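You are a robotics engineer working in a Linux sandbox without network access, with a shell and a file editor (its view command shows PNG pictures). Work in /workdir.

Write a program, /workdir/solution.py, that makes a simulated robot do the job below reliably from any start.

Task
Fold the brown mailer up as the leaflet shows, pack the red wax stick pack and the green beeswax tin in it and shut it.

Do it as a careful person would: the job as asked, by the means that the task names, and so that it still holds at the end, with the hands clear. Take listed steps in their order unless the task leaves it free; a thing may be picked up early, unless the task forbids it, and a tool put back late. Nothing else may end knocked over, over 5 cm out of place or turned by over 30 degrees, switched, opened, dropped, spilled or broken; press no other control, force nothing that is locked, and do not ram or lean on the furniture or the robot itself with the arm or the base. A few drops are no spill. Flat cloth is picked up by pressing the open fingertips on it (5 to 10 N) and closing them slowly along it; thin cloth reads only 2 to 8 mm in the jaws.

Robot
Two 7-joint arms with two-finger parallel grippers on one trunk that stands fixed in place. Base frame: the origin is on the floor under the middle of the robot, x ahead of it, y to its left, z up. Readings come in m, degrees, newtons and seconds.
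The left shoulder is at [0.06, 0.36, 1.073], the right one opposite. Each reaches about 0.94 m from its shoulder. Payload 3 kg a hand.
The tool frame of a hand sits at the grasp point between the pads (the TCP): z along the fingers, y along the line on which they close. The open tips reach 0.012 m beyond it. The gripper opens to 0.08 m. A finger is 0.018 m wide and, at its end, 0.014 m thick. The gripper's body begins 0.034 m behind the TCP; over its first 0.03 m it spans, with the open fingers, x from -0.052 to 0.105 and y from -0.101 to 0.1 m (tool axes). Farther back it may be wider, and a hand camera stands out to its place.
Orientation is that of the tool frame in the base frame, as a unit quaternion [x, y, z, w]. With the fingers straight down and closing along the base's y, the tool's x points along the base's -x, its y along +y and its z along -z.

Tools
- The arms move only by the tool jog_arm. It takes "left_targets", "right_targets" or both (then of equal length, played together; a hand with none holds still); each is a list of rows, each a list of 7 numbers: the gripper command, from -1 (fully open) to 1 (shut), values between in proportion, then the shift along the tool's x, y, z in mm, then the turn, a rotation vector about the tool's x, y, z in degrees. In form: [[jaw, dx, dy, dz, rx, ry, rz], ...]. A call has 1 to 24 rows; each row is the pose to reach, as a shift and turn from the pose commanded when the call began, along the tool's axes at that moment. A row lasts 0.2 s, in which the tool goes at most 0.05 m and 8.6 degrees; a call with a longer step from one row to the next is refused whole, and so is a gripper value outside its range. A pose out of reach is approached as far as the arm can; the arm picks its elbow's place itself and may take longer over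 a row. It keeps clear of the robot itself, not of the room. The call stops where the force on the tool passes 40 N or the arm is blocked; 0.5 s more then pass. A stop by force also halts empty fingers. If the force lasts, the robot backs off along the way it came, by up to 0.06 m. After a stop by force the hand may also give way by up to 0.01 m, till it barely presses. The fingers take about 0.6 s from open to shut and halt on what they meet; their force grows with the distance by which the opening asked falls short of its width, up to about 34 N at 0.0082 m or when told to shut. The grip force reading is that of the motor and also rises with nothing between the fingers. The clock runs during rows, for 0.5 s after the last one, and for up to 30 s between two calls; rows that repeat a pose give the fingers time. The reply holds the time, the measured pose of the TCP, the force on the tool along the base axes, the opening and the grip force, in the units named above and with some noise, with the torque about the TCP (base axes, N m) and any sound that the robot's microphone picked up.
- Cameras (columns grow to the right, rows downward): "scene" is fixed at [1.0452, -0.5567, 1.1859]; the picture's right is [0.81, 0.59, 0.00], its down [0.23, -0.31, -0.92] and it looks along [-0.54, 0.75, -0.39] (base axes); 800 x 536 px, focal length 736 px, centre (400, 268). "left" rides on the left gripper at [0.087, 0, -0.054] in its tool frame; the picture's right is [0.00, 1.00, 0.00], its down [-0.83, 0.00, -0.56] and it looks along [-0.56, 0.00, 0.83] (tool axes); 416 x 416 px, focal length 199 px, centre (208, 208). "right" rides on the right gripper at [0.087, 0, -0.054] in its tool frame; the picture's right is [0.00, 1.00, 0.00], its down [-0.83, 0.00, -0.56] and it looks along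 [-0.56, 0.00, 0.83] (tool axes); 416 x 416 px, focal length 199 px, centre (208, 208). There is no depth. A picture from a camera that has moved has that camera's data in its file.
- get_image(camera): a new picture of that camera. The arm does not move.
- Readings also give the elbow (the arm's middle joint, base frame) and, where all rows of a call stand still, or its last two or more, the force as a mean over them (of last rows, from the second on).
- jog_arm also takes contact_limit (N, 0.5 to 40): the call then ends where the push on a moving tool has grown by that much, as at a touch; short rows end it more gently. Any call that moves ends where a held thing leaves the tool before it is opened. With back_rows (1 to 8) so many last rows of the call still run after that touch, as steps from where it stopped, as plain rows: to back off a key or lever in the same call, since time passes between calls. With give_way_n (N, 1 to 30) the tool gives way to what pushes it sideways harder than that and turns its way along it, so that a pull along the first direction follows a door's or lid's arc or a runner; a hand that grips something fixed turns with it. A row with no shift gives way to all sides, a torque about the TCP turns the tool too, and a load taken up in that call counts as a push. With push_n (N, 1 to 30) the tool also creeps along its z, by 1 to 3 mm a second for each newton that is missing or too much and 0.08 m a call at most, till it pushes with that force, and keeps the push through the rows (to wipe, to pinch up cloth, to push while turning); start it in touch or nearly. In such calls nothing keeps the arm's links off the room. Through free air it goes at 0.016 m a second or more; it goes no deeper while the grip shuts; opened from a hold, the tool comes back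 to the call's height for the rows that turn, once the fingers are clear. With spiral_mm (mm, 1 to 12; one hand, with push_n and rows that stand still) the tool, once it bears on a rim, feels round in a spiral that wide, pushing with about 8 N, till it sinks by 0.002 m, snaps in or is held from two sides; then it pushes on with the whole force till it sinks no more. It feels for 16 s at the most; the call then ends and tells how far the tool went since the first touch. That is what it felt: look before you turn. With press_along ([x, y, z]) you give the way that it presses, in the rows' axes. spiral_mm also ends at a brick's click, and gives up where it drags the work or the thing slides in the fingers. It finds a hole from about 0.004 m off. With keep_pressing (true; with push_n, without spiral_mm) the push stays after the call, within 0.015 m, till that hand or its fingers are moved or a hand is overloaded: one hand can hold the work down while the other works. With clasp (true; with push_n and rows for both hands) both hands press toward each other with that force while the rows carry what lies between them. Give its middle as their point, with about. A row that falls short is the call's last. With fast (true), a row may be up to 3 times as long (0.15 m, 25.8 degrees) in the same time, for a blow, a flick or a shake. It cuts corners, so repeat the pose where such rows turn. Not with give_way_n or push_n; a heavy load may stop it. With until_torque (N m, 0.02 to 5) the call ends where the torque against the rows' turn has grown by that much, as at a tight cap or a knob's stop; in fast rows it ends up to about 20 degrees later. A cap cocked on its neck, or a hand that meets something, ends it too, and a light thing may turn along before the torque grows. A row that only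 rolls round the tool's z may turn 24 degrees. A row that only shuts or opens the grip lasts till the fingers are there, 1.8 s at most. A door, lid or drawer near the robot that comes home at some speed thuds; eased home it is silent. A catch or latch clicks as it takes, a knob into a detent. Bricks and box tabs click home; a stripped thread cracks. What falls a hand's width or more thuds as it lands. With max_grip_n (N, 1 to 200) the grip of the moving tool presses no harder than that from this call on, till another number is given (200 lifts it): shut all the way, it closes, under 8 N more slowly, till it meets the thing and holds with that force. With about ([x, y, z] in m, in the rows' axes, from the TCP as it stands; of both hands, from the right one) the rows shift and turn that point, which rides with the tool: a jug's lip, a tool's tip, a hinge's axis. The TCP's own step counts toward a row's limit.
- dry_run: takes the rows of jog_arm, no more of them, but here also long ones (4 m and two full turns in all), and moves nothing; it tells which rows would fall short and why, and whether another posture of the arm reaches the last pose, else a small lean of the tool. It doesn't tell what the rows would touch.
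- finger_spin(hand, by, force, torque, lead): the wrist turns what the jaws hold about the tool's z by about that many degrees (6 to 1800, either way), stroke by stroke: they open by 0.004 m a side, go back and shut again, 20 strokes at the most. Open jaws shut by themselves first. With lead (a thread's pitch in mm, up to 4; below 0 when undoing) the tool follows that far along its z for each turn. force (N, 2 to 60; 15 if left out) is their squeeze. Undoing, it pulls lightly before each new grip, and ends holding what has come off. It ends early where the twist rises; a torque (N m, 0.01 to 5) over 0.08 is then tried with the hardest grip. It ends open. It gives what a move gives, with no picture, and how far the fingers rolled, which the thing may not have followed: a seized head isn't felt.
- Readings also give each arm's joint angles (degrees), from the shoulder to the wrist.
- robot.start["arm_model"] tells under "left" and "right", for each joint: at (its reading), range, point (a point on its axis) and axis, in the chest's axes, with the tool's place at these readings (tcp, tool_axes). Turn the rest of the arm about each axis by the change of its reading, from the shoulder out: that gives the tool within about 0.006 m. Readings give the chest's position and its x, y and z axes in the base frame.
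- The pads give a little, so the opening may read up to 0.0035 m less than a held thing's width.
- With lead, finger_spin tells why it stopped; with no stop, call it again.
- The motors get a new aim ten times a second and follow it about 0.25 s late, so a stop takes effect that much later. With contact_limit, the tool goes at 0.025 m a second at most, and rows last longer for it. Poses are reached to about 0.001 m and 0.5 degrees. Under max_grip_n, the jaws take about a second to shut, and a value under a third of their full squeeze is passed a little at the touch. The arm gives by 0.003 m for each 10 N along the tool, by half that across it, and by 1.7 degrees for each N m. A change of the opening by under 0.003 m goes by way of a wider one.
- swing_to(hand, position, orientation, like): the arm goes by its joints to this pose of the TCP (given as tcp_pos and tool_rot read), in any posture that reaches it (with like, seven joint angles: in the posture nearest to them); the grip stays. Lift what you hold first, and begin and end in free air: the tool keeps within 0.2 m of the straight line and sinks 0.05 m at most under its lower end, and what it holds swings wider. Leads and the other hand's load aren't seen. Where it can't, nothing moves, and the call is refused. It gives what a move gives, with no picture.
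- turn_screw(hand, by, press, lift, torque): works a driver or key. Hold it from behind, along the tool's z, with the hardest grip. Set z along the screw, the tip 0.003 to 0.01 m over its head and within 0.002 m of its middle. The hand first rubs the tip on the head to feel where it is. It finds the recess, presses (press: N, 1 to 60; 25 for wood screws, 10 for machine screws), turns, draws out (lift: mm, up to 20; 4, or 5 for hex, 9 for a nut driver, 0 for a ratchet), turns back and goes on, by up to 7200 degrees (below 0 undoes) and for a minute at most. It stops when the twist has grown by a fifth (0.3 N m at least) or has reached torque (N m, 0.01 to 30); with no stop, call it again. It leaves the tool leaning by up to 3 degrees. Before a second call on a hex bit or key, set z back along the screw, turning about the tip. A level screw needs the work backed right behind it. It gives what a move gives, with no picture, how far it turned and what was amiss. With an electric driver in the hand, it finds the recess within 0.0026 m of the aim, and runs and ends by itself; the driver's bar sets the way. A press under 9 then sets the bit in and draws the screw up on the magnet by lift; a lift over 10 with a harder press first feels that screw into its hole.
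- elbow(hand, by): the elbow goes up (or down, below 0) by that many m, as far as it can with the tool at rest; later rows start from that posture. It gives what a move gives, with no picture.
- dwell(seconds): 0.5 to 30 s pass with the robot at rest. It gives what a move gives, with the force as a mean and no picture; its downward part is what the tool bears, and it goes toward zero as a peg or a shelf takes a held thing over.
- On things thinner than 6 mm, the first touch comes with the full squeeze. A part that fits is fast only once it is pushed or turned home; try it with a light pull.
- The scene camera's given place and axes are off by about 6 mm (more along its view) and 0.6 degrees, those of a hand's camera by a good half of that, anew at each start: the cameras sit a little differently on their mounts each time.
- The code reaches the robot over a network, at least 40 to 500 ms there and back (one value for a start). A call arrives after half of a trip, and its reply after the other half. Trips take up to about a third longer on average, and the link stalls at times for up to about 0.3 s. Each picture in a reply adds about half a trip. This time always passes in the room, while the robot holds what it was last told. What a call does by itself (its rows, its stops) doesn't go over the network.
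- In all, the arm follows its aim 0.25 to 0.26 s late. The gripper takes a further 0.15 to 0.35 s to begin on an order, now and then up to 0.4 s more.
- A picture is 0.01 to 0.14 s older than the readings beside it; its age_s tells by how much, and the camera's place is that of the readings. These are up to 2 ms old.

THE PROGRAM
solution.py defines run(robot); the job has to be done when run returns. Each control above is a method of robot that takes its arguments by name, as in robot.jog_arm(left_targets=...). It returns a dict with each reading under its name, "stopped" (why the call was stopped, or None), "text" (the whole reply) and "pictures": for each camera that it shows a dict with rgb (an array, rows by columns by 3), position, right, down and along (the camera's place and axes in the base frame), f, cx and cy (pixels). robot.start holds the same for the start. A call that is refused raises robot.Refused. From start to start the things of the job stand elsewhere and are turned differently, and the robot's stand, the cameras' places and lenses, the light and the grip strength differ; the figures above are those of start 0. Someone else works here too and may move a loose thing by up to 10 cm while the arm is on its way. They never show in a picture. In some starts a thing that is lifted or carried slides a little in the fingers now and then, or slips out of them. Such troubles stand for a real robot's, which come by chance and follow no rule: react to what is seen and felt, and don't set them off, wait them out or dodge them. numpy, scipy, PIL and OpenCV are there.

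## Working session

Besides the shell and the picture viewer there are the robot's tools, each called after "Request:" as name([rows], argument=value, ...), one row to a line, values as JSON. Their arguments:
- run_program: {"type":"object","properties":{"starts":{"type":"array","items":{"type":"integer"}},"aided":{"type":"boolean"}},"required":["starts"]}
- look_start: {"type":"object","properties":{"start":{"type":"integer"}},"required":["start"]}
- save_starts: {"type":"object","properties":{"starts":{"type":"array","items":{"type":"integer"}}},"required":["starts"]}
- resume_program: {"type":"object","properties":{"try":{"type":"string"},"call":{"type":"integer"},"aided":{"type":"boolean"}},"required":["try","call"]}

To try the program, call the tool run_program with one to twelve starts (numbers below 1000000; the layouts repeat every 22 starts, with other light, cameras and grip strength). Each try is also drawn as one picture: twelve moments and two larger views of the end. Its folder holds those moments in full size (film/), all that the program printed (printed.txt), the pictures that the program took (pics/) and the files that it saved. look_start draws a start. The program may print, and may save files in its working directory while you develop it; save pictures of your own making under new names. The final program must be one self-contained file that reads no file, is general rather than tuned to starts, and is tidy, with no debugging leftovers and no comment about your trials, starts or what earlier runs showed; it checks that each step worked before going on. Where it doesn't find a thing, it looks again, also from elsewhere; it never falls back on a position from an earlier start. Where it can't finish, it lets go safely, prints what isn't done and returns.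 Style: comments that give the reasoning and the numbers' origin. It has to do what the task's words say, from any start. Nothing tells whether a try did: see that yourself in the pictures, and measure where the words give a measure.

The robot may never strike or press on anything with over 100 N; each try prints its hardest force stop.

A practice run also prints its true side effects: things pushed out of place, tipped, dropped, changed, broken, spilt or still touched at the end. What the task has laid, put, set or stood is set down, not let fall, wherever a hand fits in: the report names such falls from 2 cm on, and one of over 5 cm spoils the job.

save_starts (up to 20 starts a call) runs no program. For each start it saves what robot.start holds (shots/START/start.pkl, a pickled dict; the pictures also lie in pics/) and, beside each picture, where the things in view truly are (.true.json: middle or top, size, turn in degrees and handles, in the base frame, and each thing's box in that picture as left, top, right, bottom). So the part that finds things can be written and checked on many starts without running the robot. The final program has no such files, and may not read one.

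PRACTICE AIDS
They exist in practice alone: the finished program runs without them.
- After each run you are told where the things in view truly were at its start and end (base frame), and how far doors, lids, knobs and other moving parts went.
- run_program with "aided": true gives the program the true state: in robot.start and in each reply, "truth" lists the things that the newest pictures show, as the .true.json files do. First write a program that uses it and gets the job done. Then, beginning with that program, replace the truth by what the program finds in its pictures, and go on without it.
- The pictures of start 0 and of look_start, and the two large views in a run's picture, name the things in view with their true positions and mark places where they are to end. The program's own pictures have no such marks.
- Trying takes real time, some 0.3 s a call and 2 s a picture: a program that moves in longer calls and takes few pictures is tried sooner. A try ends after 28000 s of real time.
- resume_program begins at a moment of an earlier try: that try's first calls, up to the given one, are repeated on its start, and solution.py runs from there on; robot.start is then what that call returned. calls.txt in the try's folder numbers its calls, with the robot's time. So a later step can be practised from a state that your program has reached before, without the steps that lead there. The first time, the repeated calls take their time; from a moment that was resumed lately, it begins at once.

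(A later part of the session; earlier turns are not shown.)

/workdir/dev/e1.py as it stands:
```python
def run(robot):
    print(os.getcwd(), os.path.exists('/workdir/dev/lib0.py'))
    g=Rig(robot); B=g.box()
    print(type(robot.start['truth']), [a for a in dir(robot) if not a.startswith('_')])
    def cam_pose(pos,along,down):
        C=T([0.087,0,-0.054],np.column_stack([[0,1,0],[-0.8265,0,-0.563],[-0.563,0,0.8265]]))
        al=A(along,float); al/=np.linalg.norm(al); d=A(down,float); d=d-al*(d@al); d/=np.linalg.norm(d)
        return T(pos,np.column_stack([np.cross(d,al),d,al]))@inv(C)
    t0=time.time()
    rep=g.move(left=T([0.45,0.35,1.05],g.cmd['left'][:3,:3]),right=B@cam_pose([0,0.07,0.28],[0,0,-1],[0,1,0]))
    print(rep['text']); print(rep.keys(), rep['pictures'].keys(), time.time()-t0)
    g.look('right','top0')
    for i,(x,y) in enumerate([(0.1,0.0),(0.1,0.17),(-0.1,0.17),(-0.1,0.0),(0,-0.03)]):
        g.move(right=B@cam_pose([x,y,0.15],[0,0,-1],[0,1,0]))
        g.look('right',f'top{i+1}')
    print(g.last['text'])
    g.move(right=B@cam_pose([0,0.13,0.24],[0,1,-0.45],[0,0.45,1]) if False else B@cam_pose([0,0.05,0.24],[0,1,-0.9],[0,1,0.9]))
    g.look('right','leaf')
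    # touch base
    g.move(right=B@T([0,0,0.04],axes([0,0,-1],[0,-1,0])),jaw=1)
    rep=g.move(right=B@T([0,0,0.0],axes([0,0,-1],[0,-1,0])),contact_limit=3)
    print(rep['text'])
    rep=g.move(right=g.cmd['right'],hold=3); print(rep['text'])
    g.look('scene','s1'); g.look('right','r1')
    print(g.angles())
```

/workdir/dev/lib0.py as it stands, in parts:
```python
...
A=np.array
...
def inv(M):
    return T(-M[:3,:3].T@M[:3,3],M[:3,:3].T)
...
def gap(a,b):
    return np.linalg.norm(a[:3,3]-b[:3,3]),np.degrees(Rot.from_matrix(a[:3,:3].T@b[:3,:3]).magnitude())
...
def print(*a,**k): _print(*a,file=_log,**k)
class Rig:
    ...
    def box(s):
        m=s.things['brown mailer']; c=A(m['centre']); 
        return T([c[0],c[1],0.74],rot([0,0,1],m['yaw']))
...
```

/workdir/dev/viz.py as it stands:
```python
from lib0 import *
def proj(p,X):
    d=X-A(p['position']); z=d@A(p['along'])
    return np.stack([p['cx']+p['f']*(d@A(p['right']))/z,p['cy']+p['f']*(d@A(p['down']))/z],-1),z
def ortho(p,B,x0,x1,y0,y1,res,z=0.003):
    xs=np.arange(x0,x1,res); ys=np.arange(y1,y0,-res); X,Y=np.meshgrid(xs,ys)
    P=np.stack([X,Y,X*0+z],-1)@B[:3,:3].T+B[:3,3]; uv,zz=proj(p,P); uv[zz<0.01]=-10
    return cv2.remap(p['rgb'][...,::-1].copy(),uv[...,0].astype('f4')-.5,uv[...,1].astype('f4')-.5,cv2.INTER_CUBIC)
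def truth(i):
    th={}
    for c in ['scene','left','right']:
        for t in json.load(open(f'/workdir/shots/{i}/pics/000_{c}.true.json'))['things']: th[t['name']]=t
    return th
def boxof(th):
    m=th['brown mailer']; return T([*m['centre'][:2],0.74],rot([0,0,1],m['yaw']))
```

Request:
run_program(starts=[0], aided=true)

```text
start 0: the program ran to its end; ended at 16 s after 9 calls; force stops 0; side effects: none; picture: runs/016_start0/film.png
truly, at the start (base frame, m): brown mailer middle [0.61, -0.049, 0.741], turned -45.0 degrees; red wax stick pack middle [0.448, 0.198, 0.748], turned 38.0 degrees; brown mailer inside top [0.613, -0.046, 0.743], turned -45.0 degrees; green beeswax tin middle [0.338, 0.104, 0.749], turned 146.0 degrees; brown mailer front wall middle [0.552, -0.107, 0.741], turned to 0.0 degrees (shut 90.0, open 0.0); brown mailer left inner wall middle [0.479, 0.083, 0.741], turned to -0.0 degrees (shut 90.0, open 0.0); brown mailer right front ear middle [0.629, -0.182, 0.741], turned to -0.0 degrees (shut 90.0, open 0.0); brown mailer left wall top middle [0.502, 0.059, 0.741], turned to -0.0 degrees (shut 90.0, open 0.0); brown mailer left back ear middle [0.591, 0.084, 0.741], turned to 0.0 degrees (shut 90.0, open 0.0); brown mailer left outer wall middle [0.526, 0.035, 0.741], turned to -0.0 degrees (shut 90.0, open 0.0); brown mailer left lid wing middle [0.655, 0.136, 0.741], turned to 0.0 degrees (shut 90.0, open 0.0); brown mailer left front ear middle [0.477, -0.03, 0.741], turned to -0.0 degrees (shut 90.0, open 0.0); brown mailer right outer wall middle [0.694, -0.133, 0.741], turned to -0.0 degrees (shut 90.0, open 0.0); brown mailer right wall top middle [0.718, -0.157, 0.741], turned to -0.0 degrees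 (shut 90.0, open 0.0); brown mailer right inner wall middle [0.741, -0.181, 0.741], turned to -0.0 degrees (shut 90.0, open 0.0); mailer leaflet middle [0.804, 0.27, 0.887], turned -43.0 degrees
truly, at the end (base frame, m): brown mailer middle [0.61, -0.049, 0.741], turned -45.0 degrees; red wax stick pack middle [0.448, 0.198, 0.748], turned 38.0 degrees; brown mailer inside top [0.613, -0.046, 0.743], turned -45.0 degrees; green beeswax tin middle [0.338, 0.104, 0.749], turned 146.0 degrees; brown mailer right inner wall middle [0.741, -0.181, 0.741], turned to -0.0 degrees (shut 90.0, open 0.0); brown mailer right wall top middle [0.718, -0.157, 0.741], turned to -0.0 degrees (shut 90.0, open 0.0); brown mailer right outer wall middle [0.694, -0.133, 0.741], turned to -0.0 degrees (shut 90.0, open 0.0); brown mailer right back ear middle [0.743, -0.068, 0.741], turned to 0.0 degrees (shut 90.0, open 0.0); thin shelf board middle [0.987, -0.146, 0.789], turned 45.0 degrees; brown mailer right front ear middle [0.629, -0.182, 0.741], turned to -0.0 degrees (shut 90.0, open 0.0); thin shelf board middle [1.017, -0.175, 0.789], turned 45.0 degrees; brown mailer right lid wing middle [0.795, -0.004, 0.741], turned to 0.0 degrees (shut 90.0, open 0.0); thin shelf board middle [1.047, -0.205, 0.789], turned 45.0 degrees; scalloped partition middle [1.076, -0.235, 0.789], turned 135.0 degrees; brown mailer back wall middle [0.668, 0.009, 0.741], turned to -0.0 degrees (shut 90.0, open 0.0); brown mailer front wall middle [0.552, -0.107, 0.741], turned to 0.0 degrees (shut 90.0, open 0.0)
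truly, parts that move: brown mailer front wall turns from 90 (shut) to 0 (open) degrees: 0 at the start, 0 to 0 on the way, 0 at the end; brown mailer left inner wall turns from 90 (shut) to 0 (open) degrees: -0 at the start, -0 to -0 on the way, -0 at the end; brown mailer right front ear turns from 90 (shut) to 0 (open) degrees: -0 at the start, -0 to -0 on the way, -0 at the end; brown mailer left wall top turns from 90 (shut) to 0 (open) degrees: -0 at the start, -0 to -0 on the way, -0 at the end; brown mailer left back ear turns from 90 (shut) to 0 (open) degrees: 0 at the start, 0 to 0 on the way, 0 at the end; brown mailer left outer wall turns from 90 (shut) to 0 (open) degrees: -0 at the start, -0 to -0 on the way, -0 at the end; brown mailer left lid wing turns from 90 (shut) to 0 (open) degrees: 0 at the start, 0 to 0 on the way, 0 at the end; brown mailer left front ear turns from 90 (shut) to 0 (open) degrees: -0 at the start, -0 to -0 on the way, -0 at the end
```

```bash
cd /workdir; dev/L; cat > /tmp/h.py <<'E'
import sys; sys.path.insert(0,'/workdir/dev')
from viz import *
import glob
d=sorted(glob.glob('/workdir/runs/*'))[-1]
out=[]
for n in 'abc':
    q,P,j=pickle.load(open(f'{d}/{n}.pkl','rb'))
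    res=0.0005
    us=np.arange(-0.13,0.13,res); ds=np.arange(0.30,-0.02,-res); U,D=np.meshgrid(us,ds)
    ax=0 if n=='a' else 1
    X=P[:3,3]+U[...,None]*P[:3,ax]+(0.012-D)[...,None]*P[:3,2]
    uv,_=proj(q,X)
    im=cv2.remap(q['rgb'][...,::-1].copy(),uv[...,0].astype('f4')-.5,uv[...,1].astype('f4')-.5,cv2.INTER_CUBIC)
    for u in range(-120,121,20):
        x=int((u/1000+0.13)/res); cv2.line(im,(x,0),(x,640),(0,255,0) if u else (0,0,255),1); cv2.putText(im,str(u),(x-12,635),0,.33,(0,255,255))
    for dd in range(0,300,20):
        y=int((0.30-dd/1000)/res); cv2.line(im,(0,y),(520,y),(0,255,0),1); cv2.putText(im,str(dd),(0,y-2),0,.35,(0,255,255))
    im0=cv2.remap(q['rgb'][...,::-1].copy(),uv[...,0].astype('f4')-.5,uv[...,1].astype('f4')-.5,cv2.INTER_CUBIC)
    out.append(cv2.addWeighted(im,.45,im0,.55,0))
cv2.imwrite('/workdir/pics/hand.png',np.hstack(out))
E
python3 /tmp/h.py
```

```text
== 016_start0 17:02:15
[ 0.774 -0.183  0.913]
```

View /workdir/pics/hand.png

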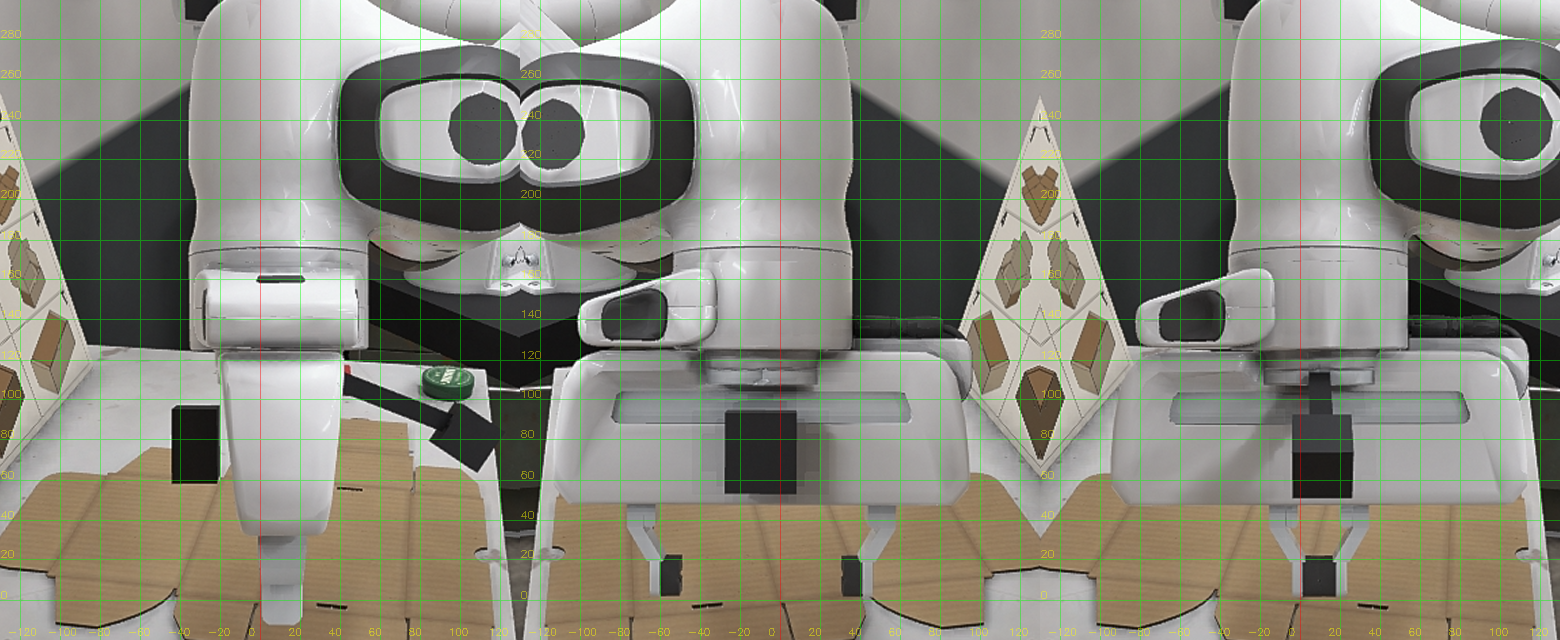

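```bash
cd /workdir
cat > /tmp/g.py <<'E'
import sys; sys.path.insert(0,'/workdir/dev')
from viz import *
for i in range(22):
    th=truth(i); B=boxof(th); Bi=inv(B); yaw=th['brown mailer']['yaw']
    f=lambda n:(Bi@A([*th[n]['centre'],1]))[:2]*1000
    s=''
    if 'mailer leaflet' in th:
        l=th['mailer leaflet']; c=f('mailer leaflet'); a=np.radians(l['yaw']-yaw)
        n=A([-np.sin(a),np.cos(a)]); 
        s=f"leaf {c.round()} rel {l['yaw']-yaw:.0f} d{l['size'][1]*1000:.0f} gap@0 {((c@n-l['size'][1]*500)/n[1]-266):.0f}"
    g=' '.join(f"{n.split()[-1]} {f(n).round()}"+(f" {(th[n]['yaw']-yaw+90)%180-90:.0f}" if 'pack' in n else '') for n in ('red wax stick pack','green beeswax tin') if n in th)
    oth=[f"{n[:10]}{f(n).round()}" for n in th if not any(k in n for k in ('mailer','wax'))]
    print(i,B[:2,3],yaw,s,g,oth[:3])
E
python3 /tmp/g.py
```

```text
0 [ 0.61  -0.049] -45.0 leaf [-88. 363.] rel 2 d121 gap@0 39 pack [-289.   60.] 83 tin [-301.  -84.] []
1 [ 0.573 -0.139] -96.0  pack [-248.  -40.] -71 tin [-179.  157.] []
2 [ 0.564 -0.042] -26.0 leaf [ 37. 356.] rel -17 d121 gap@0 38 pack [-181.  245.] 74 tin [-242.  104.] []
3 [0.553 0.045] -53.0  pack [-258.   17.] -59 tin [-198.  -97.] []
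4 [ 0.639 -0.034] -29.0  pack [-277.  131.] 54 tin [-198.  211.] []
5 [ 0.593 -0.1  ] -48.0 leaf [-76. 361.] rel 6 d121 gap@0 42 pack [-205.  212.] -32 tin [-267.  -54.] []
6 [ 0.555 -0.023] -59.0 leaf [-118.  315.] rel 19 d121 gap@0 25 pack [-213. -120.] 56 tin [-190.  144.] []
7 [ 0.561 -0.073] -60.0 leaf [-212.  320.] rel 19 d121 gap@0 63 pack [-304.  -12.] 28 tin [-260. -122.] []
8 [ 0.617 -0.09 ] -39.0 leaf [ 29. 390.] rel -2 d121 gap@0 65 pack [-218.  163.] 30 tin [-278.   58.] []
9 [ 0.627 -0.113] -40.0  pack [-166.  268.] 78 tin [-247.   85.] []
10 [ 0.552 -0.051] -50.0  pack [-297.   93.] 22 tin [-207.  194.] []
11 [ 0.447 -0.115] -70.0 leaf [111. 352.] rel -23 d121 gap@0 68 pack [-162.  293.] 62 tin [-197.  178.] ['thin shelf[423.  57.]']
12 [ 0.603 -0.088] -35.0  pack [-239.  145.] 15 tin [-286.  -75.] []
13 [ 0.432 -0.143] -73.0 leaf [106. 368.] rel -16 d121 gap@0 70 pack [-227.  297.] 88 tin [-242.  163.] ['thin shelf[437.  89.]']
14 [ 0.472 -0.136] -105.0  pack [-265.  130.] -33 tin [-274.    8.] []
15 [ 0.466 -0.142] -126.0  pack [-274. -113.] -89 tin [-159. -217.] []
16 [ 0.532 -0.045] -43.0 leaf [-12. 373.] rel -4 d121 gap@0 46 pack [-206.  131.] 70 tin [-276.    6.] []
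17 [ 0.672 -0.209] -32.0 leaf [ -5. 400.] rel -15 d121 gap@0 70 pack [-238.  306.] 74 tin [-277.  113.] []
18 [ 0.667 -0.106] -8.0 leaf [132. 370.] rel -38 d121 gap@0 130 pack [-87. 347.] 0 tin [-220.  185.] []
19 [ 0.543 -0.065] -58.0 leaf [-22. 391.] rel 13 d121 gap@0 68 pack [-237.  138.] 69 tin [-171.  -77.] []
20 [ 0.598 -0.069] -128.0 leaf [144. 324.] rel -6 d121 gap@0 13 pack [-195.  167.] 86 tin [-217. -117.] []
21 [ 0.349 -0.148] -90.0 leaf [ 19. 423.] rel 2 d121 gap@0 96 pack [-253.  209.] -84 tin [-290.   10.] ['thin shelf[353. 246.]']
```

```bash
cd /workdir; cat > /tmp/m.py <<'E'
import sys; sys.path.insert(0,'/workdir/dev')
from viz import *
ims=[]
for i in range(22):
    th=truth(i); B=boxof(th); s=pickle.load(open(f'shots/{i}/start.pkl','rb'))
    res=0.0026; box=(-0.42,0.36,-0.26,0.44)
    o=None
    for c in ('scene','left','right'):
        im=ortho(s['pictures'][c],B,*box,res,0.001)
        o=im if o is None else np.where((o.sum(-1,keepdims=True)==0),im,o)
    px=lambda x,y:(int((x/1000-box[0])/res),int((box[3]-y/1000)/res))
    cv2.rectangle(o,px(-88,-51),px(88,51),(0,0,255),1); cv2.line(o,px(-70,266),px(70,266),(0,0,255),1); cv2.line(o,px(-85,-111),px(85,-111),(0,0,255),1)
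    r=(inv(B)@A([0.06,0,0.74,1]))[:2]*1000; r=r/np.linalg.norm(r)*100
    cv2.arrowedLine(o,px(0,0),px(*r),(255,0,0),1)
    cv2.putText(o,str(i),(4,18),0,.6,(0,255,255),2); ims.append(o)
ims+=[ims[0]*0]*2
cv2.imwrite('pics/all.png',np.vstack([np.hstack(ims[k:k+6]) for k in range(0,24,6)]))
E
python3 /tmp/m.py
```

```text
(no output)
```

View /workdir/pics/all.png

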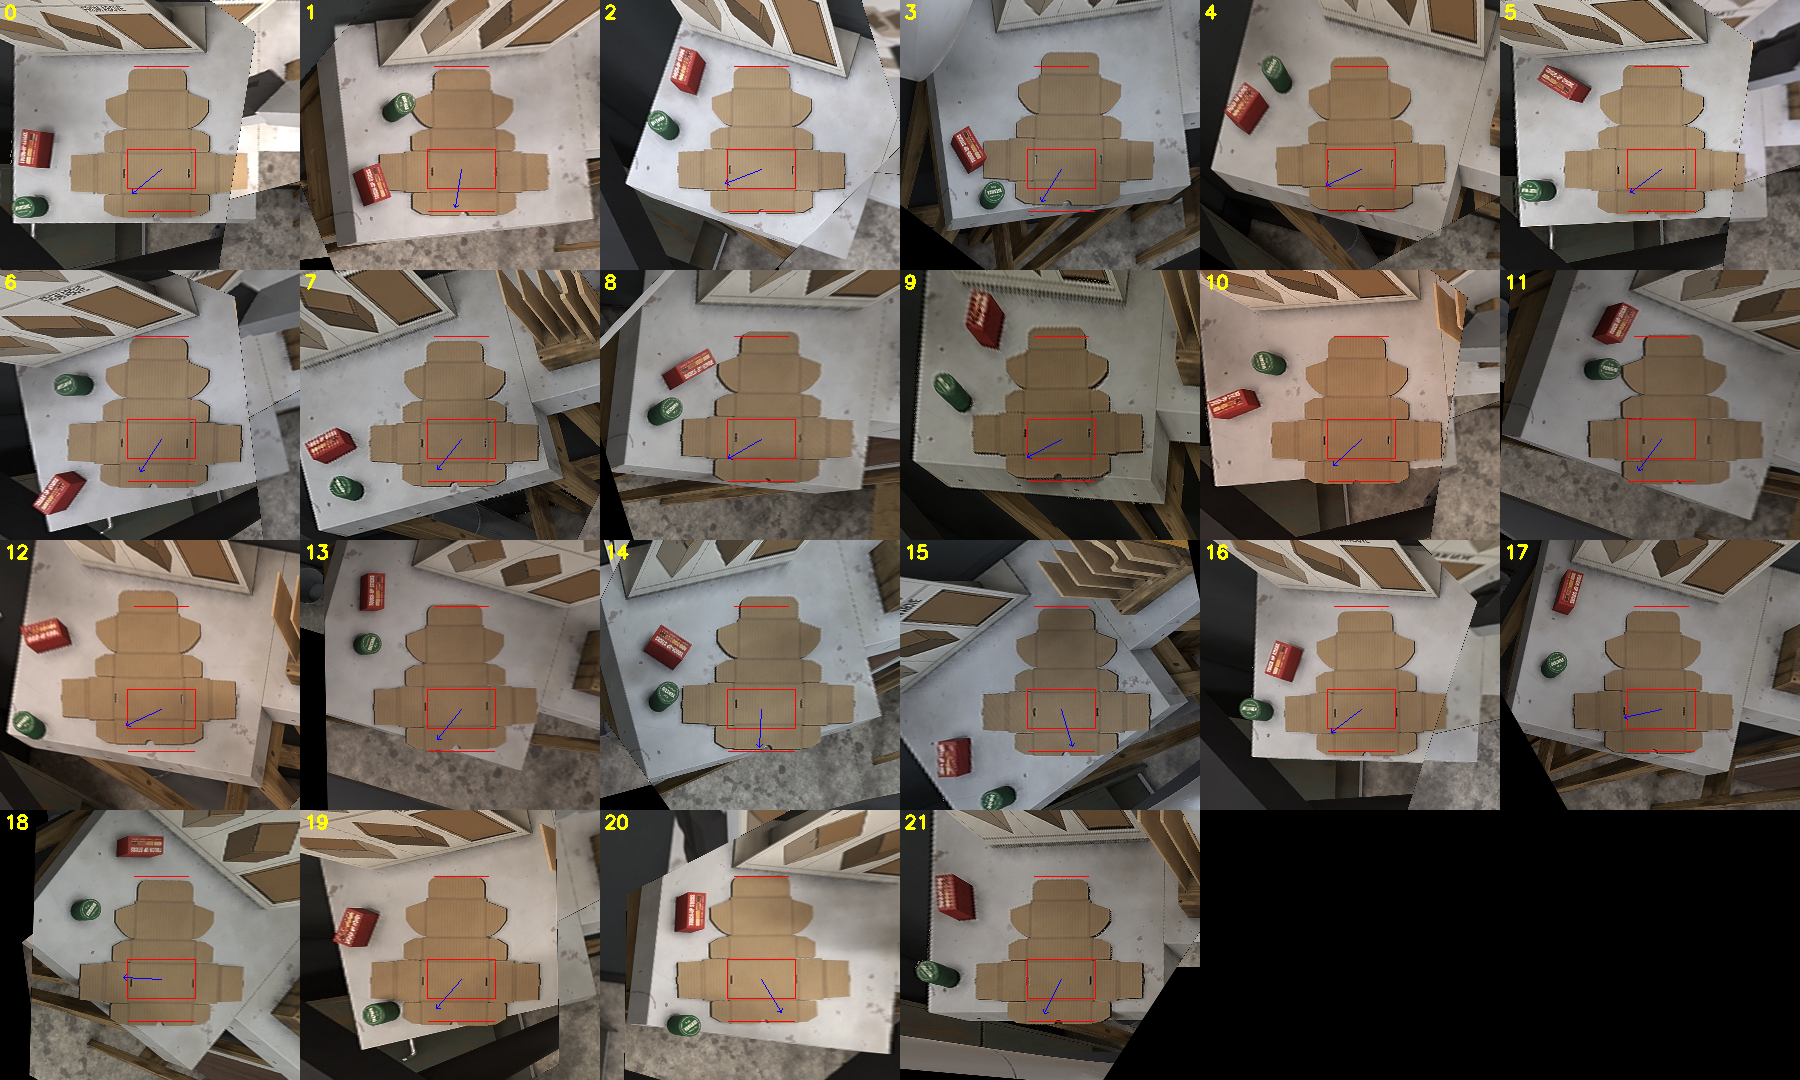

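```bash
cd /workdir
cat > dev/rig.py <<'E'
import numpy as np
from scipy.spatial.transform import Rotation as Rot

A = np.array
HANDS = ('left', 'right')
def sd(a): return np.sin(np.radians(a))
def cd(a): return np.cos(np.radians(a))
def T(p=(0, 0, 0), R=None):
    M = np.eye(4); M[:3, 3] = p
    if R is not None: M[:3, :3] = R
    return M
def rot(axis, deg):
    a = A(axis, float); return Rot.from_rotvec(a / np.linalg.norm(a) * np.radians(deg)).as_matrix()
def axes(z, x):
    z = A(z, float); z /= np.linalg.norm(z); x = A(x, float); x = x - z * (x @ z); x /= np.linalg.norm(x)
    return np.column_stack([x, np.cross(z, x), z])
def inv(M): return T(-M[:3, :3].T @ M[:3, 3], M[:3, :3].T)
def lerp(a, b, s):
    turn = Rot.from_matrix(a[:3, :3].T @ b[:3, :3]).as_rotvec()
    return T(a[:3, 3] * (1 - s) + b[:3, 3] * s, a[:3, :3] @ Rot.from_rotvec(s * turn).as_matrix())
def gap(a, b):
    return np.linalg.norm(a[:3, 3] - b[:3, 3]), np.degrees(Rot.from_matrix(a[:3, :3].T @ b[:3, :3]).magnitude())
TIP = T((0, 0, 12))

class Stop(Exception): pass

class Rig:
    """All lengths in mm; poses are those of the middle of the fingertips' end."""
    def __init__(s, robot):
        s.robot = robot; s.last = dict(robot.start); s.take(robot.start)
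        s.cmd = {h: s.pose(h) for h in HANDS}
        s.open = {h: s.width(h) for h in HANDS}
    def take(s, rep):
        s.last = {**{k: v for k, v in s.last.items() if 'mean' not in k}, **rep}
        return rep
    def pose(s, h):
        return T(A(s.last[h + '_tcp_pos']) * 1000, Rot.from_quat(s.last[h + '_tool_rot']).as_matrix()) @ TIP
    def width(s, h): return s.last[h + '_gripper_width'] * 1000
    def force(s, h): return A(s.last.get(h + '_mean force', s.last[h + '_ft_force']))
    def move(s, paths, step=40, turn=8, opening=None, hold=0, **kw):
        paths = {h: ([w] if isinstance(w, np.ndarray) else list(w)) for h, w in paths.items()}
        if opening is not None:
            for h in paths: s.open[h] = opening.get(h, s.open[h]) if isinstance(opening, dict) else opening
        rows = {h: [] for h in paths}; at = {h: s.cmd[h] for h in paths}
        for i in range(max(map(len, paths.values()))):
            to = {h: w[min(i, len(w) - 1)] for h, w in paths.items()}
            n = 1
            for h in paths:
                d, a = gap(at[h], to[h])
                roll = at[h][:3, 2] @ to[h][:3, 2] > 0.999999 and turn >= 8
                n = max(n, int(np.ceil(max(d / step, a / (22 if roll else turn)) - 1e-6)))
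            for h in paths:
                rows[h] += [lerp(at[h], to[h], (k + 1) / n) for k in range(n)]; at[h] = to[h]
        for h in paths: rows[h] += [rows[h][-1]] * hold
        n = len(rows[h]); i = 0
        while i < n:
            k = n - i if n - i <= 24 else min(24, n - i - 4); args = {}
            for h in paths:
                jaw = float(np.clip(1 - s.open[h] / 40, -1, 1)); out = []
                for M in rows[h][i:i + k]:
                    D = TIP @ inv(s.cmd[h]) @ M @ inv(TIP)
                    out.append([jaw, *map(float, D[:3, 3]), *map(float, np.degrees(Rot.from_matrix(D[:3, :3]).as_rotvec()))])
                args[h + '_targets'] = out
            rep = s.take(s.robot.jog_arm(**args, **kw))
            for h in paths: s.cmd[h] = rows[h][i + k - 1]
            if rep['stopped']:
                for h in (HANDS if 'passed its limit' in rep['stopped'] else paths): s.cmd[h] = s.pose(h)
                return False
            for h in paths:
                d, a = gap(s.cmd[h], s.pose(h))
                if d > 14 or a > 5:
                    s.cmd[h] = s.pose(h); return False
            i += k
        return True
    def look(s, cam):
        return s.take(s.robot.get_image(camera=cam))['pictures'][cam]
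E
cat > dev/dbg.py <<'E'
import os, pickle, builtins
from rig import *
np.set_printoptions(precision=2, suppress=True, linewidth=200)
_log = open('log.txt', 'w', buffering=1) if 'runs' in os.getcwd() else None
def log(*a): builtins.print(*a, file=_log)
AB = {'lid': 'lid', 'front wall': 'F', 'back wall': 'B', 'tuck flap': 'T'}
class DRig(Rig):
    def __init__(s, robot):
        s.things = {}; s.n = 0; s.B = np.eye(4); super().__init__(robot); s.n = 0
    def take(s, rep):
        s.n += 1
        for t in rep.get('truth') or []:
            s.things[t['name']] = dict(t, t=rep.get('t'))
        note = [l for l in rep['text'].split('\n') if l.strip() and not l.startswith(('t:', 'left_', 'right_', 'left j', 'right j', 'chest', 'stops so', 'stopped in'))] if 'arm_model' not in rep and not rep.get('pictures') else []
        if note: log(f'  [{s.n}] note:', ' / '.join(note)[:200])
        if rep.get('stopped'): log(f'  [{s.n}] STOP', rep['stopped'][:85])
        return super().take(rep)
    def move(s, *a, **k):
        ok = super().move(*a, **k)
        if not ok and not s.last['stopped']: log(f'  [{s.n}] SHORT', [np.round(s.last[h + '_joint angles']) for h in HANDS])
        return ok
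    def box(s):
        m = s.things['brown mailer']; return T([m['centre'][0] * 1000, m['centre'][1] * 1000, 740], rot([0, 0, 1], m['yaw']))
    def ang(s, n): return s.things['brown mailer ' + n]['now']
    def st(s, tag='', cam=None):
        for c in ([cam] if isinstance(cam, str) else cam or []): s.look(c)
        ab = lambda n: AB.get(n[13:]) or ''.join(w[0] for w in n.split()[2:])
        o = [f"{h[0]}({','.join(f'{v:.1f}' if abs(v)<9.9 else f'{v:.0f}' for v in (inv(s.B) @ s.pose(h))[:3, 3])}|{','.join(f'{v:.0f}' for v in s.B[:3, :3].T @ s.force(h)+0.0)})" for h in HANDS]
        a = ' '.join(f"{ab(n)}={t['now']:.0f}{'' if t['t'] == s.last['t'] else '?'}" for n, t in sorted(s.things.items()) if abs(t.get('now', 0)) > 1.5)
        m = s.things.get('brown mailer'); b = ''
        if m:
            c = (inv(s.B) @ A([*(A(m['centre']) * 1000), 1]))[:3]; dy = m['yaw'] - np.degrees(np.arctan2(s.B[1, 0], s.B[0, 0]))
            b = f"box({c[0]:.0f},{c[1]:.0f},{c[2]:.0f}) {dy:.0f} t{m['tilt']}{'' if m['t'] == s.last['t'] else '?'}"
        log(f"[{s.n}] {s.last['t']:.0f}s {tag}", *o, a, b)
E
cat > dev/fold.py <<'E'
from rig import *
CARD = 3.0
def fingers(B, p, lean=0, cam=-1, edge=0, off=0):
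    """Hand that closes along X, leans toward +Y by lean, has its camera toward cam*Y; the tip's edge on side edge*Y, off mm along X, is at p."""
    R = axes((0, -sd(lean), -cd(lean)), (0, cam, 0))
    return B @ T(A(p, float) - R[:, 0] * 9 * edge * cam - A([off, 0, 0]), R)
def on_wall(hinge, out, r, a):
    """(y, z) of the outer face of a panel hinged at y=hinge that lay toward out*Y, r from the hinge, folded by a."""
    return hinge + out * (r * cd(a) + 1.5 * sd(a)), 1.5 + r * sd(a) - 1.5 * cd(a)
def settle(g, goals):
    g.move(goals, step=1, hold=1)
    bias = {h: 0.0 for h in goals}
    for _ in range(3):
        err = {h: g.pose(h)[2, 3] - M[2, 3] for h, M in goals.items()}
        if max(map(abs, err.values())) < 0.5: break
        for h in goals: bias[h] -= err[h] * 0.8
        g.move({h: T((0, 0, bias[h])) @ M for h, M in goals.items()}, step=0.7, hold=1)
    return bias
def press(g, h, newtons):
    for _ in range(6):
        lack = newtons - g.force(h)[2]
        if lack < 0.15 * newtons: return True
        g.move({h: T((0, 0, -min(lack / 3.5, 5))) @ g.cmd[h]}, step=1, hold=2)
    return False
def front_wall(g, B, H, P):
    hold = lambda z, y=16: fingers(B, (0, y, z), 20, 1, 1)
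    def push(r, a, lean, edge=1): return fingers(B, (0, *on_wall(-51.5, -1, r, a)), -lean, -1, edge)
    g.move({H: [hold(120), hold(9)], P: [fingers(B, (0, -140, 120), 0, -1, 1), fingers(B, (0, -118, 7), 0, -1, 1)]}, opening=40)
    g.move({H: hold(2), P: fingers(B, (0, -118, 4), 0, -1, 1)}, step=1, hold=2)
    press(g, H, 20); g.st('press')
    b = settle(g, {P: fingers(B, (0, -117, 0.8), 0, -1, 1)})[P]; g.st(f'down {b:.1f}')
    g.move({P: fingers(B, (0, -107, 0.8 + b), 0, -1, 1)}, step=2, hold=2); g.st('squeeze')
    g.move({P: [push(55.5, a, l) for a, l in ((10, 0), (20, 4), (30, 9), (40, 14), (50, 19), (60, 25))]}, step=6, hold=2); g.st('60')
    g.move({P: [push(45, 66, 27)] + [push(45, a, 35) for a in (80, 95, 110, 125)]}, step=8, hold=2); g.st('125')
    g.move({H: [hold(12, 20), hold(40, 60)]}, step=15); g.st('left')
    g.move({P: [push(40, 140, 30), push(32, 155, 25), push(22, 168, 20)]}, step=6, hold=2); g.st('168')
    press(g, P, 14); g.st('hold', 'scene')
def back_wall(g, B, H, P):
    def lift(r, a, lean, cam=-1, edge=-1): return fingers(B, (0, *on_wall(51.5, 1, r, a)), lean, cam, edge)
    g.move({H: [fingers(B, (0, 120, 90), 10, 1), fingers(B, (0, 170, 90), 0, 1)]}, opening=0)
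    g.move({H: [g.cmd[H] @ T(R=rot([0, 0, 1], -90 * g.m)), fingers(B, (0, 170, 90), 0, -1)]})
    g.move({H: [fingers(B, (0, 272, 50), 0, -1, -1), fingers(B, (0, 272, 5), 0, -1, -1)]}, step=25)
    b = settle(g, {H: fingers(B, (0, 271, 0.8), 0, -1, -1)})[H]; g.st(f'down {b:.1f}')
    g.move({H: fingers(B, (0, 264, 0.8 + b), 0, -1, -1)}, step=2, hold=2); g.st('squeeze', 'scene')
    for pts in (((212, 3, 0), (211, 6, 0), (210, 10, 0)), ((208, 20, 0), (207, 30, 0)), ((207, 40, 0), (207, 50, 0)), ((205, 60, 0), (203, 70, 0), (195, 80, 0))):
        g.move({H: [lift(*p) for p in pts]}, step=8, hold=2); g.st(f'{pts[-1][1]}')
    g.st('', 'scene')
    M = g.cmd[H]
    g.move({H: [M @ T(R=rot([0, 0, 1], 90 * g.m)), M @ T(R=rot([0, 0, 1], 180 * g.m))]}); g.st('spun')
    g.move({H: [lift(185, 88, 20, 1), lift(150, 93, 27, 1), lift(50, 97, 27, 1)]}, step=20, hold=2); g.st('slid')
    g.move({H: [lift(50, 110, 25, 1), lift(50, 122, 20, 1)]}, step=8, hold=2); g.st('122', 'scene')
    g.move({P: [T((0, 0, 8)) @ g.cmd[P], fingers(B, (0, -70, 45), -35, -1), fingers(B, (0, -190, 60), -35, -1)]}, step=15); g.st('away')
    g.move({H: [lift(50, 135, 15, 1), lift(50, 148, 10, 1)]}, step=6, hold=10); g.st('148', 'scene')
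    g.move({H: [lift(50, a, l, 1) for a, l in ((130, 20), (110, 30), (90, 35), (75, 40))]}, step=10, hold=2); g.st('rel', 'scene')
E
cat > dev/exp.py <<'E'
from dbg import *
from fold import *
def run(robot):
    g=DRig(robot); g.look('scene'); B=g.B=g.box(); g.st('start'); g.m=1
    front_wall(g,B,'left','right')
    back_wall(g,B,'left','right')
E
```

```text
(no output)
```

Request:
run_program(starts=[16], aided=true)

```text
start 16: the program ran to its end; ended at 70 s after 35 calls; force stops 0; side effects: kit box is still touched; picture: runs/017_start16/film.png
truly, at the start (base frame, m): brown mailer middle [0.532, -0.045, 0.741], turned -43.0 degrees; red wax stick pack middle [0.471, 0.191, 0.748], turned 27.0 degrees; brown mailer inside top [0.534, -0.042, 0.743], turned -43.0 degrees; green beeswax tin middle [0.334, 0.148, 0.749], turned -48.0 degrees; brown mailer right front ear middle [0.556, -0.177, 0.741], turned to -0.0 degrees (shut 90.0, open 0.0); brown mailer front wall middle [0.476, -0.105, 0.741], turned to 0.0 degrees (shut 90.0, open 0.0); brown mailer right outer wall middle [0.619, -0.126, 0.741], turned to -0.0 degrees (shut 90.0, open 0.0); brown mailer right wall top middle [0.644, -0.149, 0.741], turned to -0.0 degrees (shut 90.0, open 0.0); brown mailer right inner wall middle [0.668, -0.171, 0.741], turned to -0.0 degrees (shut 90.0, open 0.0); brown mailer left lid wing middle [0.569, 0.142, 0.741], turned to 0.0 degrees (shut 90.0, open 0.0); brown mailer left back ear middle [0.507, 0.087, 0.741], turned to 0.0 degrees (shut 90.0, open 0.0); brown mailer right back ear middle [0.665, -0.059, 0.741], turned to 0.0 degrees (shut 90.0, open 0.0); mailer leaflet middle [0.778, 0.236, 0.887], turned -47.0 degrees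; brown mailer left inner wall middle [0.395, 0.081, 0.741], turned to -0.0 degrees (shut 90.0, open 0.0); brown mailer left front ear middle [0.398, -0.032, 0.741], turned to -0.0 degrees (shut 90.0, open 0.0); brown mailer back wall middle [0.587, 0.015, 0.741], turned to -0.0 degrees (shut 90.0, open 0.0)
truly, at the end (base frame, m): brown mailer middle [0.539, -0.044, 0.742], turned -42.0 degrees; red wax stick pack middle [0.471, 0.191, 0.748], turned 27.0 degrees; brown mailer inside top [0.542, -0.041, 0.743], turned -42.0 degrees; green beeswax tin middle [0.334, 0.148, 0.749], turned -48.0 degrees; brown mailer front wall middle [0.485, -0.104, 0.746], turned to 8.6 degrees (shut 90.0, open 0.0); brown mailer back wall middle [0.594, 0.017, 0.742], turned to -0.1 degrees (shut 90.0, open 0.0); brown mailer lid middle [0.648, 0.077, 0.746], turned to 5.7 degrees (shut 90.0, open 0.0); brown mailer right front ear middle [0.565, -0.175, 0.746], turned to 0.0 degrees (shut 90.0, open 0.0); brown mailer left back ear middle [0.514, 0.088, 0.742], turned to 0.1 degrees (shut 90.0, open 0.0); brown mailer left front ear middle [0.406, -0.031, 0.746], turned to 0.0 degrees (shut 90.0, open 0.0); brown mailer right back ear middle [0.673, -0.056, 0.742], turned to 0.1 degrees (shut 90.0, open 0.0); brown mailer right outer wall middle [0.628, -0.123, 0.742], turned to 0.1 degrees (shut 90.0, open 0.0); brown mailer left outer wall middle [0.451, 0.036, 0.742], turned to 0.1 degrees (shut 90.0, open 0.0); brown mailer left lid wing middle [0.574, 0.143, 0.746], turned to 0.0 degrees (shut 90.0, open 0.0); brown mailer right lid wing middle [0.722, 0.01, 0.746], turned to -0.0 degrees (shut 90.0, open 0.0); brown mailer right wall top middle [0.653, -0.146, 0.742],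 turned to -0.0 degrees (shut 90.0, open 0.0)
truly, parts that move: brown mailer right front ear turns from 90 (shut) to 0 (open) degrees: -0 at the start, -0 to -0 on the way, 0 at the end; brown mailer front wall turns from 90 (shut) to 0 (open) degrees: 0 at the start, 0 to 8.6 on the way, 8.6 at the end; brown mailer right outer wall turns from 90 (shut) to 0 (open) degrees: -0 at the start, -0 to 0.1 on the way, 0.1 at the end; brown mailer right wall top turns from 90 (shut) to 0 (open) degrees: -0 at the start, -0 to -0 on the way, -0 at the end; brown mailer right inner wall turns from 90 (shut) to 0 (open) degrees: -0 at the start, -0 to -0 on the way, -0 at the end; brown mailer left lid wing turns from 90 (shut) to 0 (open) degrees: 0 at the start, 0 to 0 on the way, 0 at the end; brown mailer left back ear turns from 90 (shut) to 0 (open) degrees: 0 at the start, 0 to 0.1 on the way, 0.1 at the end; brown mailer right back ear turns from 90 (shut) to 0 (open) degrees: 0 at the start, 0 to 0.1 on the way, 0.1 at the end
```

```bash
cd /workdir; dev/L
```

```text
== 017_start16 17:10:51
[1] 0s start l(-228,171,301|-0,1,0) r(89,-99,290|-1,-0,0)  box(0,0,1) 0 t0?
[5] 12s press l(0.5,7.6,5.9|-3,-0,18) r(-0.3,-128,3.5|0,-0,0)  box(0,0,1) 0 t0
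[6] 13s down 0.0 l(0.5,7.6,5.9|-4,-0,18) r(-0.2,-127,0.8|0,-0,-1)  box(0,0,1) 0 t0
[7] 15s squeeze l(0.8,8.5,5.8|-2,1,17) r(-0.2,-120,0.9|-0,-10,3)  box(0,1,1) 0 t0
[8] 19s 60 l(1.4,10,5.9|-3,4,17) r(0.0,-89,45|0,0,0) F=9 box(1,4,1) 0 t0
[9] 22s 125 l(1.4,10,5.9|-3,4,17) r(-0.6,-35,35|-0,-0,-0) F=9 box(1,4,1) 0 t0
[10] 24s left l(0.7,51,42|0,1,-1) r(-0.3,-35,35|-0,0,0) F=9 box(0,3,1) 0 t0
[11] 26s 168 l(0.2,51,42|-0,0,-0) r(1.2,-38,6.3|-0,1,4) F=9 box(0,1,2) 0 t0
[15] 30s hold l(0.3,51,42|-1,-0,-1) r(1.2,-38,6.1|1,-1,14) F=9? box(0,1,1) 0 t0?
[19] 39s down 0.0 l(-1.0,280,0.4|0,-0,1) r(1.0,-37,6.1|1,-2,14) F=9 box(0,1,1) 0 t0
[21] 41s squeeze l(-0.9,277,1.7|-1,6,-1) r(1.0,-38,6.1|0,-2,14) F=9? box(0,1,1) 0 t0?
[22] 44s 10 l(-1.2,273,37|0,10,1) r(0.9,-38,6.0|1,-4,14) B=4 F=9 lid=7 T=3 box(-1,1,1) 0 t0
[23] 47s 30 l(-0.4,243,106|0,4,1) r(1.0,-39,6.0|1,-5,14) B=10 F=9 lid=24 T=8 box(0,0,1) 0 t0
[24] 50s 50 l(-0.9,195,159|-0,-0,0) r(1.0,-38,6.0|0,-3,14) F=9 lid=5 box(0,0,1) 0 t0
[25] 54s 80 l(0.0,95,193|-0,0,0) r(1.0,-38,6.0|1,-3,14) F=9 lid=5? box(-1,1,1) 0 t0
[26] 54s  l(0.0,95,193|0,-0,-0) r(1.0,-38,6.0|0,-3,13) F=9? lid=5? box(-1,1,1) 0 t0?
[27] 57s spun l(-0.3,96,194|0,-0,-1) r(0.9,-38,6.0|0,-3,14) F=9 lid=5? box(-1,1,1) 0 t0
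[28] 60s slid l(-0.8,55,48|0,-0,-0) r(0.9,-38,6.0|0,-3,14) F=9 lid=5 box(0,1,1) 0 t0
[30] 62s 122 l(-0.3,34,42|-1,-0,-1) r(0.9,-38,6.0|1,-2,14) F=9? lid=5? box(0,1,1) 0 t0?
  [31] note: the right forearm leant on something, up to 16 N
  [31] STOP stopped in row 1 (right hand): the arm was blocked (forearm on the other arm); the co
[31] 65s away l(1.9,36,43|-0,-0,0) r(10,-32,6.7|0,1,0) F=9 lid=6 box(4,6,2) 1 t0
  [32] note: left hand out of reach, approached as far as the arm can: row 1 (row 1: the arm would meet the other arm; short by 0.005 m and 3.0 degrees)
  [32] SHORT [array([  32.,   39.,    2.,  105.,   28.,   43., -122.]), array([ 16.,  36.,  24., 131.,  59., -11., -75.])]
[33] 66s 148 l(1.9,37,43|-1,0,-0) r(9.8,-32,6.8|1,-1,0) F=9? lid=6? box(4,6,2) 1 t0?
[35] 69s rel l(-0.8,74,43|0,-0,-1) r(9.8,-32,6.9|-1,0,1) F=9? lid=6? box(4,6,2) 1 t0?
```

```bash
cd /workdir; ls runs/017_start16/film; python3 -c "
import cv2,glob,numpy as np
f=sorted(glob.glob('runs/017_start16/film/*'))
cv2.imwrite('pics/v.png',np.hstack([cv2.resize(cv2.imread(f[i]),None,fx=.8,fy=.8) for i in (3,7,10)]))"
```

```text
00_0s.png
01_0s.png
02_12s.png
03_19s.png
04_31s.png
05_37s.png
06_47s.png
07_54s.png
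08_60s.png
09_62s.png
10_69s.png
11_70s.png
```

View /workdir/pics/v.png

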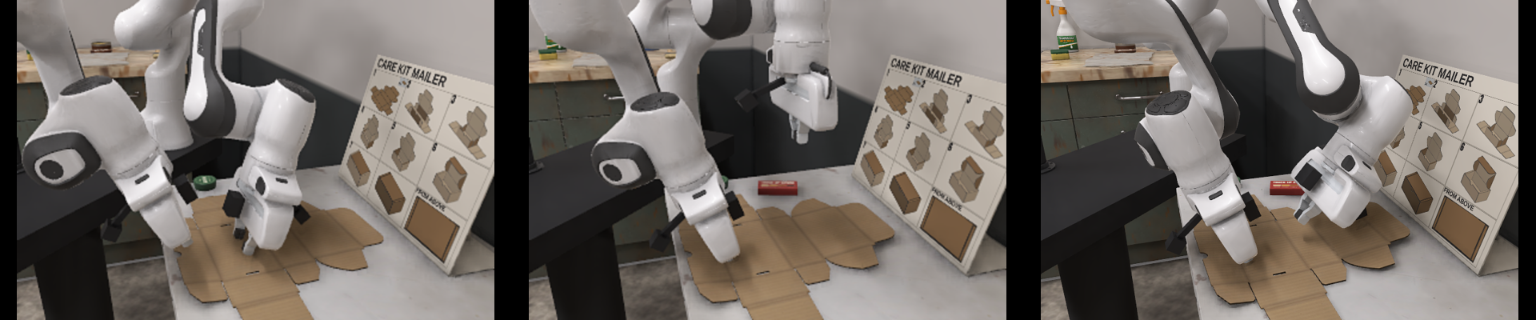

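```bash
cd /workdir
cat > dev/arm.py <<'E'
from rig import *
class Arm:
    def __init__(s, start, hand):
        m = start['arm_model'][hand]; C = T(A(start['chest position']) * 1000, A(start['chest axes']).T)
        s.at = A(m['at']); s.range = A(m['range']); s.axis = A(m['axis']) @ C[:3, :3].T
        s.axis /= np.linalg.norm(s.axis, axis=1, keepdims=True)
        s.point = A(m['point']) * 1000 @ C[:3, :3].T + C[:3, 3]
        s.tool = C @ T(A(m['tcp']) * 1000, A(m['tool_axes']).T) @ TIP
    def frames(s, q):
        M = np.eye(4); out = []
        for a, p, d in zip(s.axis, s.point, np.radians(q - s.at)):
            K = A([[0, -a[2], a[1]], [a[2], 0, -a[0]], [-a[1], a[0], 0]])
            R = np.eye(3) + np.sin(d) * K + (1 - np.cos(d)) * K @ K
            M = M @ T(p - R @ p, R); out.append(M)
        return A(out)
    def fk(s, q):
        F = s.frames(q)
        return F[-1] @ s.tool, np.einsum('nij,nj->ni', F[:, :3, :3], s.axis), np.einsum('nij,nj->ni', F[:, :3, :3], s.point) + F[:, :3, 3]
    def ik(s, q, goal, rest=None, pull=0.0, n=8):
        q = A(q, float)
        for _ in range(n):
            M, ax, pt = s.fk(q)
            e = np.r_[(goal[:3, 3] - M[:3, 3]) / 1000, Rot.from_matrix(goal[:3, :3] @ M[:3, :3].T).as_rotvec() * 0.3]
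            J = np.vstack([np.cross(ax, (M[:3, 3] - pt) / 1000).T, ax.T * 0.3])
            P = J.T @ np.linalg.inv(J @ J.T + 1e-4 * np.eye(6)); dq = np.degrees(P @ e)
            if pull: dq += (np.eye(7) - P @ J) @ (rest - q) * pull
            q = np.clip(q + np.clip(dq, -15, 15), *s.range.T)
            if np.abs(e).max() < 2e-4: break
        return q, np.linalg.norm(e) * 1000
E
cat > /tmp/a.py <<'E'
import sys; sys.path.insert(0,'/workdir/dev')
from arm import *
import pickle
np.set_printoptions(precision=0,suppress=True,linewidth=200)
def recs(r):
    f=open(f'/workdir/runs/{r}/rec.pkl','rb'); o=[]
    try:
        while 1: o.append(pickle.load(f))
    except EOFError: return [x for x in o if 'left_joint angles' in x]
for r in ('013_start16','012_start2','016_start0','008_start1'):
    R=recs(r); st=pickle.load(open(f"/workdir/shots/{r.split('start')[1]}/start.pkl",'rb'))
    for h in HANDS:
        arm=Arm(st,h); pose=lambda x:T(A(x[h+'_tcp_pos'])*1000,Rot.from_quat(x[h+'_tool_rot']).as_matrix())@TIP
        q=A(R[0][h+'_joint angles']); last=R[0]; k=0
        for x in R[1:]:
            a,b=pose(last),pose(x); d,an=gap(a,b); n=int(max(d/20,an/5))+1
            for i in range(n): q,e=arm.ik(q,lerp(a,b,(i+1)/n))
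            if (d>70 or an>25) and k<3: k+=1; print(r,h,A(x[h+'_joint angles']),q,'fk err %.1f'%gap(arm.fk(A(x[h+'_joint angles']))[0],b)[0])
            last=x
E
python3 /tmp/a.py
```

```text
013_start16 left [ 17.   4.  13. 142.  -2.  34. -11.] [ 17.   4.  13. 142.  -2.  34. -11.] fk err 0.5
013_start16 left [ 14.  30.   6. 132.  -9.  18. -15.] [ 14.  30.   6. 132.  -9.  18. -15.] fk err 0.6
013_start16 left [ 22.  27.   7. 138. -12.  15.  -3.] [ 23.  27.   6. 138. -11.  15.  -4.] fk err 0.5
013_start16 right [   8.   38.   17.   91.  -13.   53. -107.] [   9.   38.   16.   91.  -12.   53. -108.] fk err 1.0
013_start16 right [  18.   68.   14.   59.  -16.   56. -105.] [  18.   67.   13.   59.  -15.   55. -105.] fk err 0.6
013_start16 right [  10.   51.   15.   91.  -18.   40. -104.] [  11.   51.   13.   91.  -16.   40. -105.] fk err 0.6
016_start0 left [  2. -37.  -9. 156.  -6.  60.  -2.] [  3. -37.  -9. 156.  -6.  60.  -2.] fk err 0.7
016_start0 right [ 14.  44.   1.  82. -29.  49.  -3.] [ 14.  44.   1.  82. -29.  49.  -3.] fk err 0.7
016_start0 right [ 26.  46. -15.  82. -15.  46.  79.] [ 26.  45. -15.  82. -15.  46.  80.] fk err 0.6
016_start0 right [ 14.  45.   0.  82. -28.  49.  -4.] [ 14.  45.   1.  82. -29.  49.  -3.] fk err 0.5Traceback (most recent call last):
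  File "/tmp/a.py", line 11, in <module>
    R=recs(r); st=pickle.load(open(f"/workdir/shots/{r.split('start')[1]}/start.pkl",'rb'))
  File "/tmp/a.py", line 6, in recs
    f=open(f'/workdir/runs/{r}/rec.pkl','rb'); o=[]
FileNotFoundError: [Errno 2] No such file or directory: '/workdir/runs/008_start1/rec.pkl'
```

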